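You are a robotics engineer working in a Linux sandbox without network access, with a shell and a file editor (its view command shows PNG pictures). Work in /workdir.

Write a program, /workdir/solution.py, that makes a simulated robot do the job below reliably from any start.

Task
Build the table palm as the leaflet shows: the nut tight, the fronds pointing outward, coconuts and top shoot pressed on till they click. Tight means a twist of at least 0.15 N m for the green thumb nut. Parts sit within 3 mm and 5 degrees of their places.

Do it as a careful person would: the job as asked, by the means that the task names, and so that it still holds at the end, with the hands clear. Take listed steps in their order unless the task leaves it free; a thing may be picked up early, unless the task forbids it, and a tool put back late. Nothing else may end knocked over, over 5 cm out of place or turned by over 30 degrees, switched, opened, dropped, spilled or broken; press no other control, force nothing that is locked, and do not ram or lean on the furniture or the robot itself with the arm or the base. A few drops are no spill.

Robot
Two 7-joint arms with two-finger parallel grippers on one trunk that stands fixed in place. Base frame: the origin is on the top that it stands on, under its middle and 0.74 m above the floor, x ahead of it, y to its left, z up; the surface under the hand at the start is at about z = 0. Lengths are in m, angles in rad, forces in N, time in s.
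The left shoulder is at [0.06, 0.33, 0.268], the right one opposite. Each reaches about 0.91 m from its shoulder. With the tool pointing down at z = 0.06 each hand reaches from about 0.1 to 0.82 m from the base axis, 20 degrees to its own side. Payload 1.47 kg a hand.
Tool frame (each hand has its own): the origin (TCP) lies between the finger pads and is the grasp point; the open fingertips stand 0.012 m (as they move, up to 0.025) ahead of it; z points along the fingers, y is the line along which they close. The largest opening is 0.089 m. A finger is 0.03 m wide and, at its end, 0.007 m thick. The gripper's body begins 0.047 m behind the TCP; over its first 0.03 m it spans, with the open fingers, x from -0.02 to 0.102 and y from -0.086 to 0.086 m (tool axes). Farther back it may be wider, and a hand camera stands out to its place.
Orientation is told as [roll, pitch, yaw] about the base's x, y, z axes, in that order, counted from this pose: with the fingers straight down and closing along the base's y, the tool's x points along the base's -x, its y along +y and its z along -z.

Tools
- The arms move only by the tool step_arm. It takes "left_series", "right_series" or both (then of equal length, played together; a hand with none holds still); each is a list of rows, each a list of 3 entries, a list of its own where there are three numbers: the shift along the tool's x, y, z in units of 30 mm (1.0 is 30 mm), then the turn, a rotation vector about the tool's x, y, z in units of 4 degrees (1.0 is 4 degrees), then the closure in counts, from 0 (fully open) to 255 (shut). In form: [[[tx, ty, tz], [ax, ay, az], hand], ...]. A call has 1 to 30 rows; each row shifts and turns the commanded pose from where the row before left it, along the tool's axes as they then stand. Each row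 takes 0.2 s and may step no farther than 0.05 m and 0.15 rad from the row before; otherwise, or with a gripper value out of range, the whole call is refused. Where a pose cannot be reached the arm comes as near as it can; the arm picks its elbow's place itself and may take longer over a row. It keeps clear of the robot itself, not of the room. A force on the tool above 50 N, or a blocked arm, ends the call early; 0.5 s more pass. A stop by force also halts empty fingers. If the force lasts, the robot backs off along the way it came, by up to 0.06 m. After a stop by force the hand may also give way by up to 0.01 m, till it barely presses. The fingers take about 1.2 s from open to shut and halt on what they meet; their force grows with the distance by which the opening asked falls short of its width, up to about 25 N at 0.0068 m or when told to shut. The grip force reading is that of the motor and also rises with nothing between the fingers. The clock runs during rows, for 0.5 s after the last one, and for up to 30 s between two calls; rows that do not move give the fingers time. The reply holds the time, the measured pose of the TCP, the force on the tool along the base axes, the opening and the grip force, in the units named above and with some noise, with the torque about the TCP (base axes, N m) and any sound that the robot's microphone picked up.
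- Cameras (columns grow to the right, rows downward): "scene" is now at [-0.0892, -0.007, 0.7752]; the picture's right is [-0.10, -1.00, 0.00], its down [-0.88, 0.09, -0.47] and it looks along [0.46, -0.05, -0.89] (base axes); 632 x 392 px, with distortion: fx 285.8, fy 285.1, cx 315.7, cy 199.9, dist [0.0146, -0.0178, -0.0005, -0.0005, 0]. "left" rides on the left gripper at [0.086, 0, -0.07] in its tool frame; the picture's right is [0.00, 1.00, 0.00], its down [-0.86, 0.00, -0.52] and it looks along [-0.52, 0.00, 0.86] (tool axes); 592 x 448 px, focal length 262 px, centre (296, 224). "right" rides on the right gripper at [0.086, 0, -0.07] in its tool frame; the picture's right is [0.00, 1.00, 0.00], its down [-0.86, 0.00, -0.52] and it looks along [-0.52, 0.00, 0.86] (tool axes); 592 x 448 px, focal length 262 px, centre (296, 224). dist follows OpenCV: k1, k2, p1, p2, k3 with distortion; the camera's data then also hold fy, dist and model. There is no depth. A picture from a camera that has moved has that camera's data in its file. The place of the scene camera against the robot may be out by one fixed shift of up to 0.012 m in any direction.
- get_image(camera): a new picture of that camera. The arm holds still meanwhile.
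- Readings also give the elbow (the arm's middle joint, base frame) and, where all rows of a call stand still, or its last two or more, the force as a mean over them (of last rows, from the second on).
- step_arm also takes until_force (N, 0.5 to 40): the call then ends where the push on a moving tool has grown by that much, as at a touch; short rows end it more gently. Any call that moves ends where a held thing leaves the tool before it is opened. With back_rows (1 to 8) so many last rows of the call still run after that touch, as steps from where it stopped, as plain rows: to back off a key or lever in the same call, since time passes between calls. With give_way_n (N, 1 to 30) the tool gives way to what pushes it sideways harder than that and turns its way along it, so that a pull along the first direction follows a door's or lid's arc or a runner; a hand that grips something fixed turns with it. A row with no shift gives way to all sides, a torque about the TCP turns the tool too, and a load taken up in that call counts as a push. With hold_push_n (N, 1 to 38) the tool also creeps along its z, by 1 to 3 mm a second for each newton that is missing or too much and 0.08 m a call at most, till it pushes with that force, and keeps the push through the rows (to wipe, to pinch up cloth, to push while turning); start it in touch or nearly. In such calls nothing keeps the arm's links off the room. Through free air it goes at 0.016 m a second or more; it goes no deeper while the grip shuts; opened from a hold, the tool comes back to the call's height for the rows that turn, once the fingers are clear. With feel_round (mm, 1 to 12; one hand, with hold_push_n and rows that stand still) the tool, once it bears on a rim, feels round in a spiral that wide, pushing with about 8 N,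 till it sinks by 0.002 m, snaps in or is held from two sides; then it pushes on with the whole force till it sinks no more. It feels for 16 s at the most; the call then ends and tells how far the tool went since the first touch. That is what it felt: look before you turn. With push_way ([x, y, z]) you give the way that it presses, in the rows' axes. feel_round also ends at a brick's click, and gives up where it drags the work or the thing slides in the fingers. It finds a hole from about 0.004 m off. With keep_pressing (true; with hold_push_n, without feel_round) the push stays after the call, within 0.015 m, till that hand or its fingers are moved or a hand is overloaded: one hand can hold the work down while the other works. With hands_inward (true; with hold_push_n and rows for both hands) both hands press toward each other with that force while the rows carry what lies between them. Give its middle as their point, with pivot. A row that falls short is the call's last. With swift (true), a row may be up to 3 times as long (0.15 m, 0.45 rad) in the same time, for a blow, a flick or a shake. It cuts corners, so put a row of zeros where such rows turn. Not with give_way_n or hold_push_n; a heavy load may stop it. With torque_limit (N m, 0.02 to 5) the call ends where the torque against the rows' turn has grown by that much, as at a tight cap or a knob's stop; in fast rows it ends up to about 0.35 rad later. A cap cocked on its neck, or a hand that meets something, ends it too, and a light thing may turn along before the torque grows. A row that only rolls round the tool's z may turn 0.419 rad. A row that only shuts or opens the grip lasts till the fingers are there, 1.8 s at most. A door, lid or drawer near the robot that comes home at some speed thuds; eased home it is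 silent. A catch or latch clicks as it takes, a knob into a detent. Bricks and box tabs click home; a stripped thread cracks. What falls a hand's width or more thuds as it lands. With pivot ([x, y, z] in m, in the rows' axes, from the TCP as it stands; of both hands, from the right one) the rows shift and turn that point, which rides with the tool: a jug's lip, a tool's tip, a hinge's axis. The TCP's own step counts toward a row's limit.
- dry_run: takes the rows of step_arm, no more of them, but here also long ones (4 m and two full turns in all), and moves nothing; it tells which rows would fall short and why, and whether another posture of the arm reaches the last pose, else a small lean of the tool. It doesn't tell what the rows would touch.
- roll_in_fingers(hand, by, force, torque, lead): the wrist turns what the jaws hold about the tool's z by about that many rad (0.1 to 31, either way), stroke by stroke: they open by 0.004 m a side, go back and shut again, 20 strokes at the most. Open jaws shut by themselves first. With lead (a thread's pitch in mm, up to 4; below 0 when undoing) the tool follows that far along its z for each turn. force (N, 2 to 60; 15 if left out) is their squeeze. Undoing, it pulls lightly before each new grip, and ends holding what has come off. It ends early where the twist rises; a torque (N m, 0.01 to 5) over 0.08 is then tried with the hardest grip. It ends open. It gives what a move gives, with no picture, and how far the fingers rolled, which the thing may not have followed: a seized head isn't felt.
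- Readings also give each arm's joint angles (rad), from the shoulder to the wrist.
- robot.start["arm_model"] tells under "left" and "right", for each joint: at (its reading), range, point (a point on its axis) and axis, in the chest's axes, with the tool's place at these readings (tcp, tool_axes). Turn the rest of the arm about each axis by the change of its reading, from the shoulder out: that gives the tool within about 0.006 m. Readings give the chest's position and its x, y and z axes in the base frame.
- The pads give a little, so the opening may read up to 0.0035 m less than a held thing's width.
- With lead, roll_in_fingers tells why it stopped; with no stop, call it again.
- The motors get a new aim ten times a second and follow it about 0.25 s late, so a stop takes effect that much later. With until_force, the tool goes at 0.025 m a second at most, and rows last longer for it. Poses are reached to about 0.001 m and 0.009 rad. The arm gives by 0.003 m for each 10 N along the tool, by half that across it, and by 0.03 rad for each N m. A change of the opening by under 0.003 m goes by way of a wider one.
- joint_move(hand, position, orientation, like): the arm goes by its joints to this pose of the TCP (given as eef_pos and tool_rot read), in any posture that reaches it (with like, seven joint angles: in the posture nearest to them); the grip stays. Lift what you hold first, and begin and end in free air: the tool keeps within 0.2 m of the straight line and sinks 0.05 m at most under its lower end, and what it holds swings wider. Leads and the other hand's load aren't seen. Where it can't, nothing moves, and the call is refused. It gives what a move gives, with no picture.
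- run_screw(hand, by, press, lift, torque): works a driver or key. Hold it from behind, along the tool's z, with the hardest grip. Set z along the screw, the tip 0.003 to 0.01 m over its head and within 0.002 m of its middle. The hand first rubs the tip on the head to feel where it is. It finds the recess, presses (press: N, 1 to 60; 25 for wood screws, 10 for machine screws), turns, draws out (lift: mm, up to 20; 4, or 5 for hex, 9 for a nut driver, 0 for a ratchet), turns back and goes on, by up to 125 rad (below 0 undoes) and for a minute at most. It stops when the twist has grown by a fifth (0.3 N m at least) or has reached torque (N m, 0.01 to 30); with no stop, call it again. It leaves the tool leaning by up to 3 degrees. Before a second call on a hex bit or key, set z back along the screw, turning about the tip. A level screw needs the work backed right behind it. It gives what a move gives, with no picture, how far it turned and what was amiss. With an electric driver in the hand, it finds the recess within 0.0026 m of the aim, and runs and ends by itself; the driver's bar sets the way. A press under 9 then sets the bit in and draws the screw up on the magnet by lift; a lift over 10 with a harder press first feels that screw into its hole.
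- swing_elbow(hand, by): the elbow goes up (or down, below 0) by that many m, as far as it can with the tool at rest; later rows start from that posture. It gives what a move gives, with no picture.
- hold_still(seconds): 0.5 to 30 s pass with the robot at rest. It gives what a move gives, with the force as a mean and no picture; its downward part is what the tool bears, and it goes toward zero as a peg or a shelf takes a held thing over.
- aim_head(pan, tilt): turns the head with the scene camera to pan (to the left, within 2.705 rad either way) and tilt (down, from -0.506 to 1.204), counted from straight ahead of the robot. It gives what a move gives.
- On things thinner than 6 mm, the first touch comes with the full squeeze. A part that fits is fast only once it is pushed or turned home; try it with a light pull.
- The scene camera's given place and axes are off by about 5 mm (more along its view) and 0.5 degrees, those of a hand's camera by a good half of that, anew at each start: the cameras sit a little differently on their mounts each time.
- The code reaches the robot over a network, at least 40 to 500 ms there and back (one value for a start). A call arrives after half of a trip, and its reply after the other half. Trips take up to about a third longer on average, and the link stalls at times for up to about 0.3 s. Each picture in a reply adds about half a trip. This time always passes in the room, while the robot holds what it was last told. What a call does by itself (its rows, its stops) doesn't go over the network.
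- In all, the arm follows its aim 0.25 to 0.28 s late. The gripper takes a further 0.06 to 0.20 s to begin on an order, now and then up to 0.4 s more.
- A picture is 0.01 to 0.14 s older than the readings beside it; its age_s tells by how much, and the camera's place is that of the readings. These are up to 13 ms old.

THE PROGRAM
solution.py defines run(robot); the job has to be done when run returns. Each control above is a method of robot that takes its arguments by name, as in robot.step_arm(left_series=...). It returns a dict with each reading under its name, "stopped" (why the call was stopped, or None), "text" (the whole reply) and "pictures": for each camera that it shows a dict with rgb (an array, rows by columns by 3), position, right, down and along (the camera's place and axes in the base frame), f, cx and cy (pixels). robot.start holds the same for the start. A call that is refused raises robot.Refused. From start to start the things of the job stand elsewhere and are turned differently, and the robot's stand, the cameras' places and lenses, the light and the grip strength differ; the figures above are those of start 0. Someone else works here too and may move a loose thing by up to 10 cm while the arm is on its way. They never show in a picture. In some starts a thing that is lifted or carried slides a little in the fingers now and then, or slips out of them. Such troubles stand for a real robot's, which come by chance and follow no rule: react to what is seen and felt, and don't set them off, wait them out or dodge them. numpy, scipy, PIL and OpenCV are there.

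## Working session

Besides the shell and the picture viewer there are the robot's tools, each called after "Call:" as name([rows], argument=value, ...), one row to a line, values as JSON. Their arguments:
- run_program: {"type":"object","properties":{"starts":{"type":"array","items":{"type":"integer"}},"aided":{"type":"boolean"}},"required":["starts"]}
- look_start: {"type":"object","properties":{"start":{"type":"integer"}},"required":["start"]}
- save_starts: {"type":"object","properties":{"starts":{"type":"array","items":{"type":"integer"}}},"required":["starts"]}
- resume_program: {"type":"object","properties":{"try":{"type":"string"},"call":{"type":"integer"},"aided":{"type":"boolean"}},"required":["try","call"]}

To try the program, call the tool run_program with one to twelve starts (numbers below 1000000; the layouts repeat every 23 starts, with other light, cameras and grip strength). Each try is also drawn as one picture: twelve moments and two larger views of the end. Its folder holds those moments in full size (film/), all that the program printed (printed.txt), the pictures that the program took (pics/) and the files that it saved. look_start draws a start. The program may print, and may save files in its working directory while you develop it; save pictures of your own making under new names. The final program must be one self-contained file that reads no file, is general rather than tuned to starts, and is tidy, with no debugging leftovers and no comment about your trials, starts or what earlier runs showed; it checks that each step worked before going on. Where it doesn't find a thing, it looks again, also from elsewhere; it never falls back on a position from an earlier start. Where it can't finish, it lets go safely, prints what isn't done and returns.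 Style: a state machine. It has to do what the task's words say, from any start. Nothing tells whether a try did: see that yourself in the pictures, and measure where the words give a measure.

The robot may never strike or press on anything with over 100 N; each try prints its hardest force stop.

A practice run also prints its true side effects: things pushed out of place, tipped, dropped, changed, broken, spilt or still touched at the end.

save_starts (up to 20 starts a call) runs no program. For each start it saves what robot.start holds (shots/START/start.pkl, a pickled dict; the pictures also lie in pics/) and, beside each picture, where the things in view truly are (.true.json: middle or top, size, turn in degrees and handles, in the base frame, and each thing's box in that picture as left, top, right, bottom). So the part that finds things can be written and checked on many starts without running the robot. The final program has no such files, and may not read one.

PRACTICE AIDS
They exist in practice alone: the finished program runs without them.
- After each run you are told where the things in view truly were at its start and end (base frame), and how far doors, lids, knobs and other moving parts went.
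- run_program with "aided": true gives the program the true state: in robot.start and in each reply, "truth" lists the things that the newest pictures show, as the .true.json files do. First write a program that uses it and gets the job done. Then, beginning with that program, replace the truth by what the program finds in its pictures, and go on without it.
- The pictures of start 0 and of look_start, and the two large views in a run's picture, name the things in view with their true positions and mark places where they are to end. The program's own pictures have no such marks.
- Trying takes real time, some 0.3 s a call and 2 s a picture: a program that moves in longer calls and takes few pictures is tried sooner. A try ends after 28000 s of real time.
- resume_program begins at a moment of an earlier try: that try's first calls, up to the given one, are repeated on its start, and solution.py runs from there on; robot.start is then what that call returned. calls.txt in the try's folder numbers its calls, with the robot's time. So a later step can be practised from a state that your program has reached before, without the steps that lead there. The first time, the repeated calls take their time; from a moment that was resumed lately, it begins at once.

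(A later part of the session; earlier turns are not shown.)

View /workdir/start0/pics/000_scene.png

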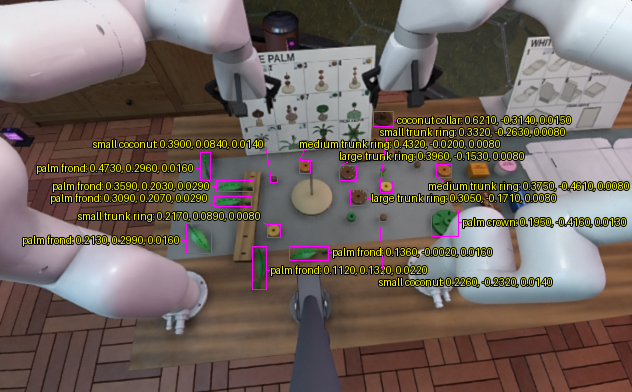

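```bash
cd /workdir; grep -n "^== " runs/016*/log.txt | grep -n "coconut\|nut\|frond" | head -3; awk '/== insert coconut/{f=1} f' runs/016*/log.txt | cut -c1-330 | grep -v "^== \(locate\|choose\|check\)" | awk '/== insert/{p=1} /== take/{p=0} p' | head -90
```

```text
53:310:== locate coconut  call 305 cpu 49
54:314:== take coconut  call 311 cpu 50
55:328:== carry coconut  call 321 cpu 50
== insert coconut  call 325 cpu 50
over seat [ 0.1286 -0.2471 11.0609 -5.7383  4.5987 -2.5305]
  #326 547.5 step_arm {'until_force': 4} l n11 [0.5113, 0.2363, 0.1551] F[-1.6, 1.3, 1.3] M[0.1, 0.04, 0.02] g0.0202/20 stopped in row 9 (left hand): the force on the tool changed by as much ['heard: snap']
entered [-0.3818 -0.0928  0.6609  1.6561 -0.9063 -1.4123]
  #327 549.8 step_arm {'hold_push_n': 20} l n8 [0.5127, 0.2362, 0.1531] F[-8.4, 0.6, 16.9] M[0.0, 0.28, 0.08] g0.0202/20  
seated [ 0.9482 -0.3494 -1.3394 -2.9094  1.1304  2.5181]
== release coconut  call 327 cpu 50
  #328 552.1 step_arm  l n1 [0.5124, 0.2362, 0.1537] F[1.5, 0.2, 0.3] M[0.0, -0.02, -0.01] g0.0277/0  ['heard: pop']
  #329 553.4 step_arm  l n3 [0.5112, 0.2349, 0.157] F[0.6, 0.0, -0.1] M[-0.01, 0.02, 0.01] g0.0277/0  
  #330 554.7 step_arm  l n3 [0.5115, 0.2368, 0.1816] F[0.1, 0.4, -0.3] M[0.01, 0.01, 0.03] g0.0277/0  
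  #332 557.2 step_arm  l n8 [0.4963, 0.2478, 0.1903] F[-0.4, -1.0, -0.9] M[-0.01, 0.02, -0.01] g0.0277/0  
  #335 562.4 step_arm  l n20 [0.5129, 0.2153, 0.1952] F[0.5, -0.7, 0.5] M[-0.01, 0.02, 0.0] g0.0277/0  
check 0.4336094040334899 [ -0.9877   0.2107   1.8207  -0.5515   3.0662 -31.3647]
  #338 566.4 step_arm  l n10 [0.54, 0.1308, 0.0645] F[-0.1, 0.2, 0.1] M[0.0, 0.03, -0.02] g0.0277/0  
  #341 573.0 step_arm  l n27 [0.5479, 0.1892, 0.0754] F[0.6, -0.1, -0.5] M[0.0, 0.0, 0.01] g0.0277/0  
locate 0.6194684002656321
== insert coconut  call 356 cpu 52
over seat [-0.9532 -0.0046 10.2424 -0.8511 -4.6809 -4.9997]
  #357 594.0 step_arm {'until_force': 4} l n10 [0.4667, 0.2307, 0.1529] F[-0.3, 0.5, -1.0] M[0.0, 0.02, -0.03] g0.0201/20 stopped in row 7 (left hand): the force on the tool changed by as much 
entered [-0.6496 -0.8666  1.944  -2.8789  4.9551 -2.9889]
  #358 611.2 step_arm {'hold_push_n': 20, 'feel_round': 4} l n3 [0.4667, 0.2299, 0.1527] F[1.2, 4.3, 8.9] M[0.16, -0.11, 0.08] g0.0196/20  ['the left tool went since the first touch: [-0.0005, -0.0006, -0.0003]']
felt [ -0.1715  -1.381    1.7431   6.3703 -10.6179  56.9998]
  #359 613.5 step_arm {'hold_push_n': 20} l n8 [0.467, 0.2298, 0.1524] F[-4.6, 3.4, 19.0] M[0.3, -0.12, 0.14] g0.0196/20  
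seated [  0.1998  -1.4224   1.4439   8.2071 -12.9914  57.9972]
== release coconut  call 359 cpu 52
  #360 615.8 step_arm  l n1 [0.4671, 0.2298, 0.1529] F[-0.6, -0.1, 0.0] M[-0.02, 0.01, -0.04] g0.0273/0  
  #361 617.1 step_arm  l n3 [0.4652, 0.2288, 0.1535] F[0.1, 0.4, -0.8] M[0.01, 0.0, 0.02] g0.0273/0  
  #362 618.4 step_arm  l n3 [0.4651, 0.2265, 0.1782] F[-0.3, 0.1, -0.2] M[-0.02, 0.0, 0.0] g0.0273/0  
  #364 621.2 step_arm  l n8 [0.4116, 0.207, 0.1577] F[-0.4, 0.2, 1.5] M[0.0, 0.0, 0.02] g0.0273/0  
  #367 625.0 step_arm  l n13 [0.4479, 0.2307, 0.1921] F[-0.2, 0.9, 0.8] M[0.01, -0.02, 0.01] g0.0273/0  
check 0.4208398884931862 [  1.483   -0.4832   1.8932 -12.8872   3.5331  -0.3902]
  #370 630.0 step_arm  l n17 [0.4105, -0.0948, 0.0447] F[0.2, 0.1, 0.5] M[0.0, -0.01, 0.01] g0.0273/0  
  #373 635.4 step_arm  l n21 [0.4688, -0.1174, 0.0949] F[0.8, -0.2, 0.4] M[-0.01, -0.02, 0.0] g0.0273/0  
locate 0.42789412490116285
== insert coconut  call 388 cpu 53
over seat [-1.4994 -0.5591 10.3391 -0.6698  4.3244  0.5313]
  #389 657.3 step_arm {'until_force': 4} l n10 [0.486, 0.2701, 0.1551] F[-0.7, 0.1, 1.3] M[-0.03, 0.01, 0.03] g0.0210/20 stopped in row 9 (left hand): the force on the tool changed by as much ['heard: snap']
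entered [ 0.0006  0.9409  0.9391 -0.6698  4.3244  0.5313]
  #390 659.6 step_arm {'hold_push_n': 20} l n8 [0.4868, 0.2704, 0.1545] F[-10.7, 2.1, 21.7] M[-0.17, 0.21, -0.23] g0.0210/19  
seated [ 0.7705  1.0328  0.3185 -6.8292  5.688  -4.1985]
== release coconut  call 390 cpu 53
  #391 662.0 step_arm  l n1 [0.4868, 0.2703, 0.155] F[-0.3, -0.3, -0.6] M[-0.04, -0.03, -0.01] g0.0273/0  
  #392 663.3 step_arm  l n3 [0.4864, 0.27, 0.1586] F[0.1, -0.6, -0.7] M[0.0, 0.01, 0.01] g0.0273/0  
  #393 664.6 step_arm  l n3 [0.4859, 0.2701, 0.1836] F[0.7, -0.4, 0.4] M[0.02, 0.01, 0.01] g0.0273/0  
  #395 667.4 step_arm  l n9 [0.4678, 0.3296, 0.1575] F[0.3, -0.1, -0.3] M[-0.02, -0.03, 0.02] g0.0273/0  
  #398 671.2 step_arm  l n13 [0.4726, 0.2861, 0.1965] F[-0.3, 0.4, 0.6] M[0.06, -0.03, 0.0] g0.0273/0  
check 0.4175178914580647 [  0.9462   0.1034   0.936   14.329  -15.3835 -11.3145]
  #401 677.0 step_arm  l n22 [0.1972, 0.7039, 0.4008] F[0.2, -0.4, 0.2] M[-0.01, -0.02, 0.01] g0.0273/0  
  #405 684.5 step_arm  r n30 [0.2228, 0.0389, 0.1281] F[1.1, -0.7, -0.4] M[0.0, -0.01, -0.04] g0.0483/0  
  #406 686.8 step_arm  r n8 [0.0695, 0.0783, 0.0819] F[0.6, -0.7, 0.1] M[0.01, -0.01, -0.02] g0.0483/0  
  #409 691.9 step_arm  r n20 [0.0605, 0.1092, 0.0907] F[0.6, 0.1, -0.3] M[-0.02, -0.01, -0.04] g0.0483/0  
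locate 0.7318016365086584
== insert crown  call 424 cpu 54
over seat [ 1.517   0.7037 44.7071  0.2384  0.3685  3.1035]
  #425 715.7 step_arm {'until_force': 4} r n12 [0.4878, 0.2488, 0.2209] F[0.4, 0.0, 0.3] M[-0.05, 0.01, 0.01] g0.0278/20  
entered [ 0.117  -0.0963 27.5071  0.2384  0.3685  3.1035]
  #426 717.4 step_arm {'until_force': 12} r n5 [0.4885, 0.2494, 0.2002] F[0.1, 0.7, -0.3] M[-0.02, 0.03, 0.01] g0.0278/19  
  #427 720.3 step_arm {'until_force': 4} r n12 [0.4881, 0.249, 0.1939] F[0.3, 0.6, 0.8] M[0.02, 0.0, -0.01] g0.0278/20 stopped in row 11 (right hand): the force on the tool changed by as mu 
seated [ 0.541   0.2342  0.5043  3.2081 -2.487   1.9343]
== release crown  call 427 cpu 55
  #428 721.9 step_arm  r n1 [0.4882, 0.249, 0.1939] F[0.6, -0.5, 0.8] M[0.01, 0.04, 0.0] g0.0352/0  
  #429 723.1 step_arm  r n3 [0.4876, 0.2496, 0.2066] F[-0.2, 0.3, 0.2] M[0.0, 0.01, 0.01] g0.0352/0  
  #430 724.4 step_arm  r n3 [0.4867, 0.2492, 0.2314] F[-1.2, -0.3, 0.0] M[0.03, -0.03, -0.02] g0.0352/0  
  #432 726.6 step_arm  r n6 [0.4465, 0.2062, 0.2098] F[-0.7, 0.5, -0.4] M[-0.03, 0.04, 0.01] g0.0352/0  
  #436 733.9 step_arm  r n30 [0.427, 0.1744, 0.2352] F[-0.1, 0.5, -0.1] M[0.02, -0.02, 0.01] g0.0352/0  
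  #437 735.6 step_arm  r n5 [0.4872, 0.2548, 0.2372] F[0.4, -0.5, 0.1] M[-0.01, -0.01, -0.02] g0.0352/0  
check 0.7631864627510634 [  0.4419  -0.8309  -0.5158 -11.8861   2.4659  -2.0125]
  #440 743.1 step_arm  r n30 [0.5546, -0.519, 0.3364] F[-0.4, -0.2, 0.4] M[-0.04, 0.02, 0.0] g0.0352/0  
  #441 748.0 step_arm  r n21 [0.1967, -0.704, 0.4001] F[-0.5, -0.7, 0.0] M[-0.03, 0.02, 0.0] g0.0352/0  
  #443 753.5 step_arm  l n23 [0.3627, 0.2844, 0.0754] F[0.2, 0.0, -0.1] M[0.01, 0.01, 0.01] g0.0273/0  
  #446 759.9 step_arm  l n26 [0.3776, 0.3163, 0.0758] F[-0.7, -0.1, -0.1] M[-0.01, 0.0, 0.01] g0.0273/0  
locate 0.7875589131167027
== insert nut  call 461 cpu 55
over seat [-0.5787  0.4129 16.5685  4.1531  3.3332  6.1588]
  #462 781.9 step_arm {'until_force': 4} l n12 [0.4878, 0.2476, 0.2123] F[0.4, -0.9, 0.6] M[0.02, 0.02, -0.01] g0.0246/19 stopped in row 7 (left hand): the force on the tool changed by as much 
entered [ 0.2775 -0.003   8.1691  3.6462  1.392   2.162 ]
  #463 799.0 step_arm {'hold_push_n': 10, 'feel_round': 4} l n3 [0.4883, 0.2471, 0.2101] F[-5.1, 0.1, 9.9] M[0.01, 0.06, 0.0] g0.0246/20  ['the left tool went since the first touch: [0.0003, -0.0005, -0.002]']
felt [  1.0115  -0.6385   5.9735  -0.6661  -6.7871 -18.9329]
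  #464 862.3 roll_in_fingers {'hand': 'left', 'by': 31, 'lead': 1.25, 'torque': 0.3} l n0 [0.4887, 0.2475, 0.2047] F[-0.3, 0.7, 0.2] M[-0.01, 0.01, -0.01] g0.0371/0  ['fingers rolled: 18.151', 'strokes: 7']
rolled [    3.0268     0.0139     0.6426   104.7383   -46.0569 -2487.4997]
  #465 933.0 roll_in_fingers {'hand': 'left', 'by': 31, 'lead': 1.25, 'torque': 0.3} l n0 [0.4887, 0.2477, 0.2012] F[0.5, -0.1, -0.4] M[0.01, 0.02, 0.02] g0.0354/0  ['fingers rolled: 18.85', 'strokes: 7']
rolled [    2.941     -0.0131    -2.8616    98.5414   -54.0857 -2504.3879]
  #466 996.4 roll_in_fingers {'hand': 'left', 'by': 31, 'lead': 1.25, 'torque': 0.3} l n0 [0.4869, 0.2466, 0.2015] F[-0.2, 1.2, -0.9] M[-0.01, -0.02, -0.02] g0.0354/0  ['fingers rolled: 9.442', 'strokes: 8']
rolled [    0.9063    -0.836     -2.5788    93.7141   -38.2082 -2546.9088]
seated [    0.9063    -0.836     -2.5788    93.7141   -38.2082 -2546.9088]
== release nut  call 466 cpu 56
  #467 997.8 step_arm  l n1 [0.4868, 0.2466, 0.2015] F[0.7, 0.6, 0.1] M[0.01, 0.01, 0.02] g0.0325/0  
  #468 999.1 step_arm  l n3 [0.4878, 0.2464, 0.2136] F[-0.5, 0.2, -0.2] M[0.01, -0.02, 0.02] g0.0325/0  
  #469 1000.5 step_arm  l n3 [0.4875, 0.2474, 0.2379] F[0.2, -0.3, 0.3] M[-0.01, -0.02, 0.01] g0.0325/0  
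  #471 1003.1 step_arm  l n8 [0.5034, 0.257, 0.2498] F[-0.4, -0.4, 0.6] M[0.01, 0.01, -0.01] g0.0325/0  
```

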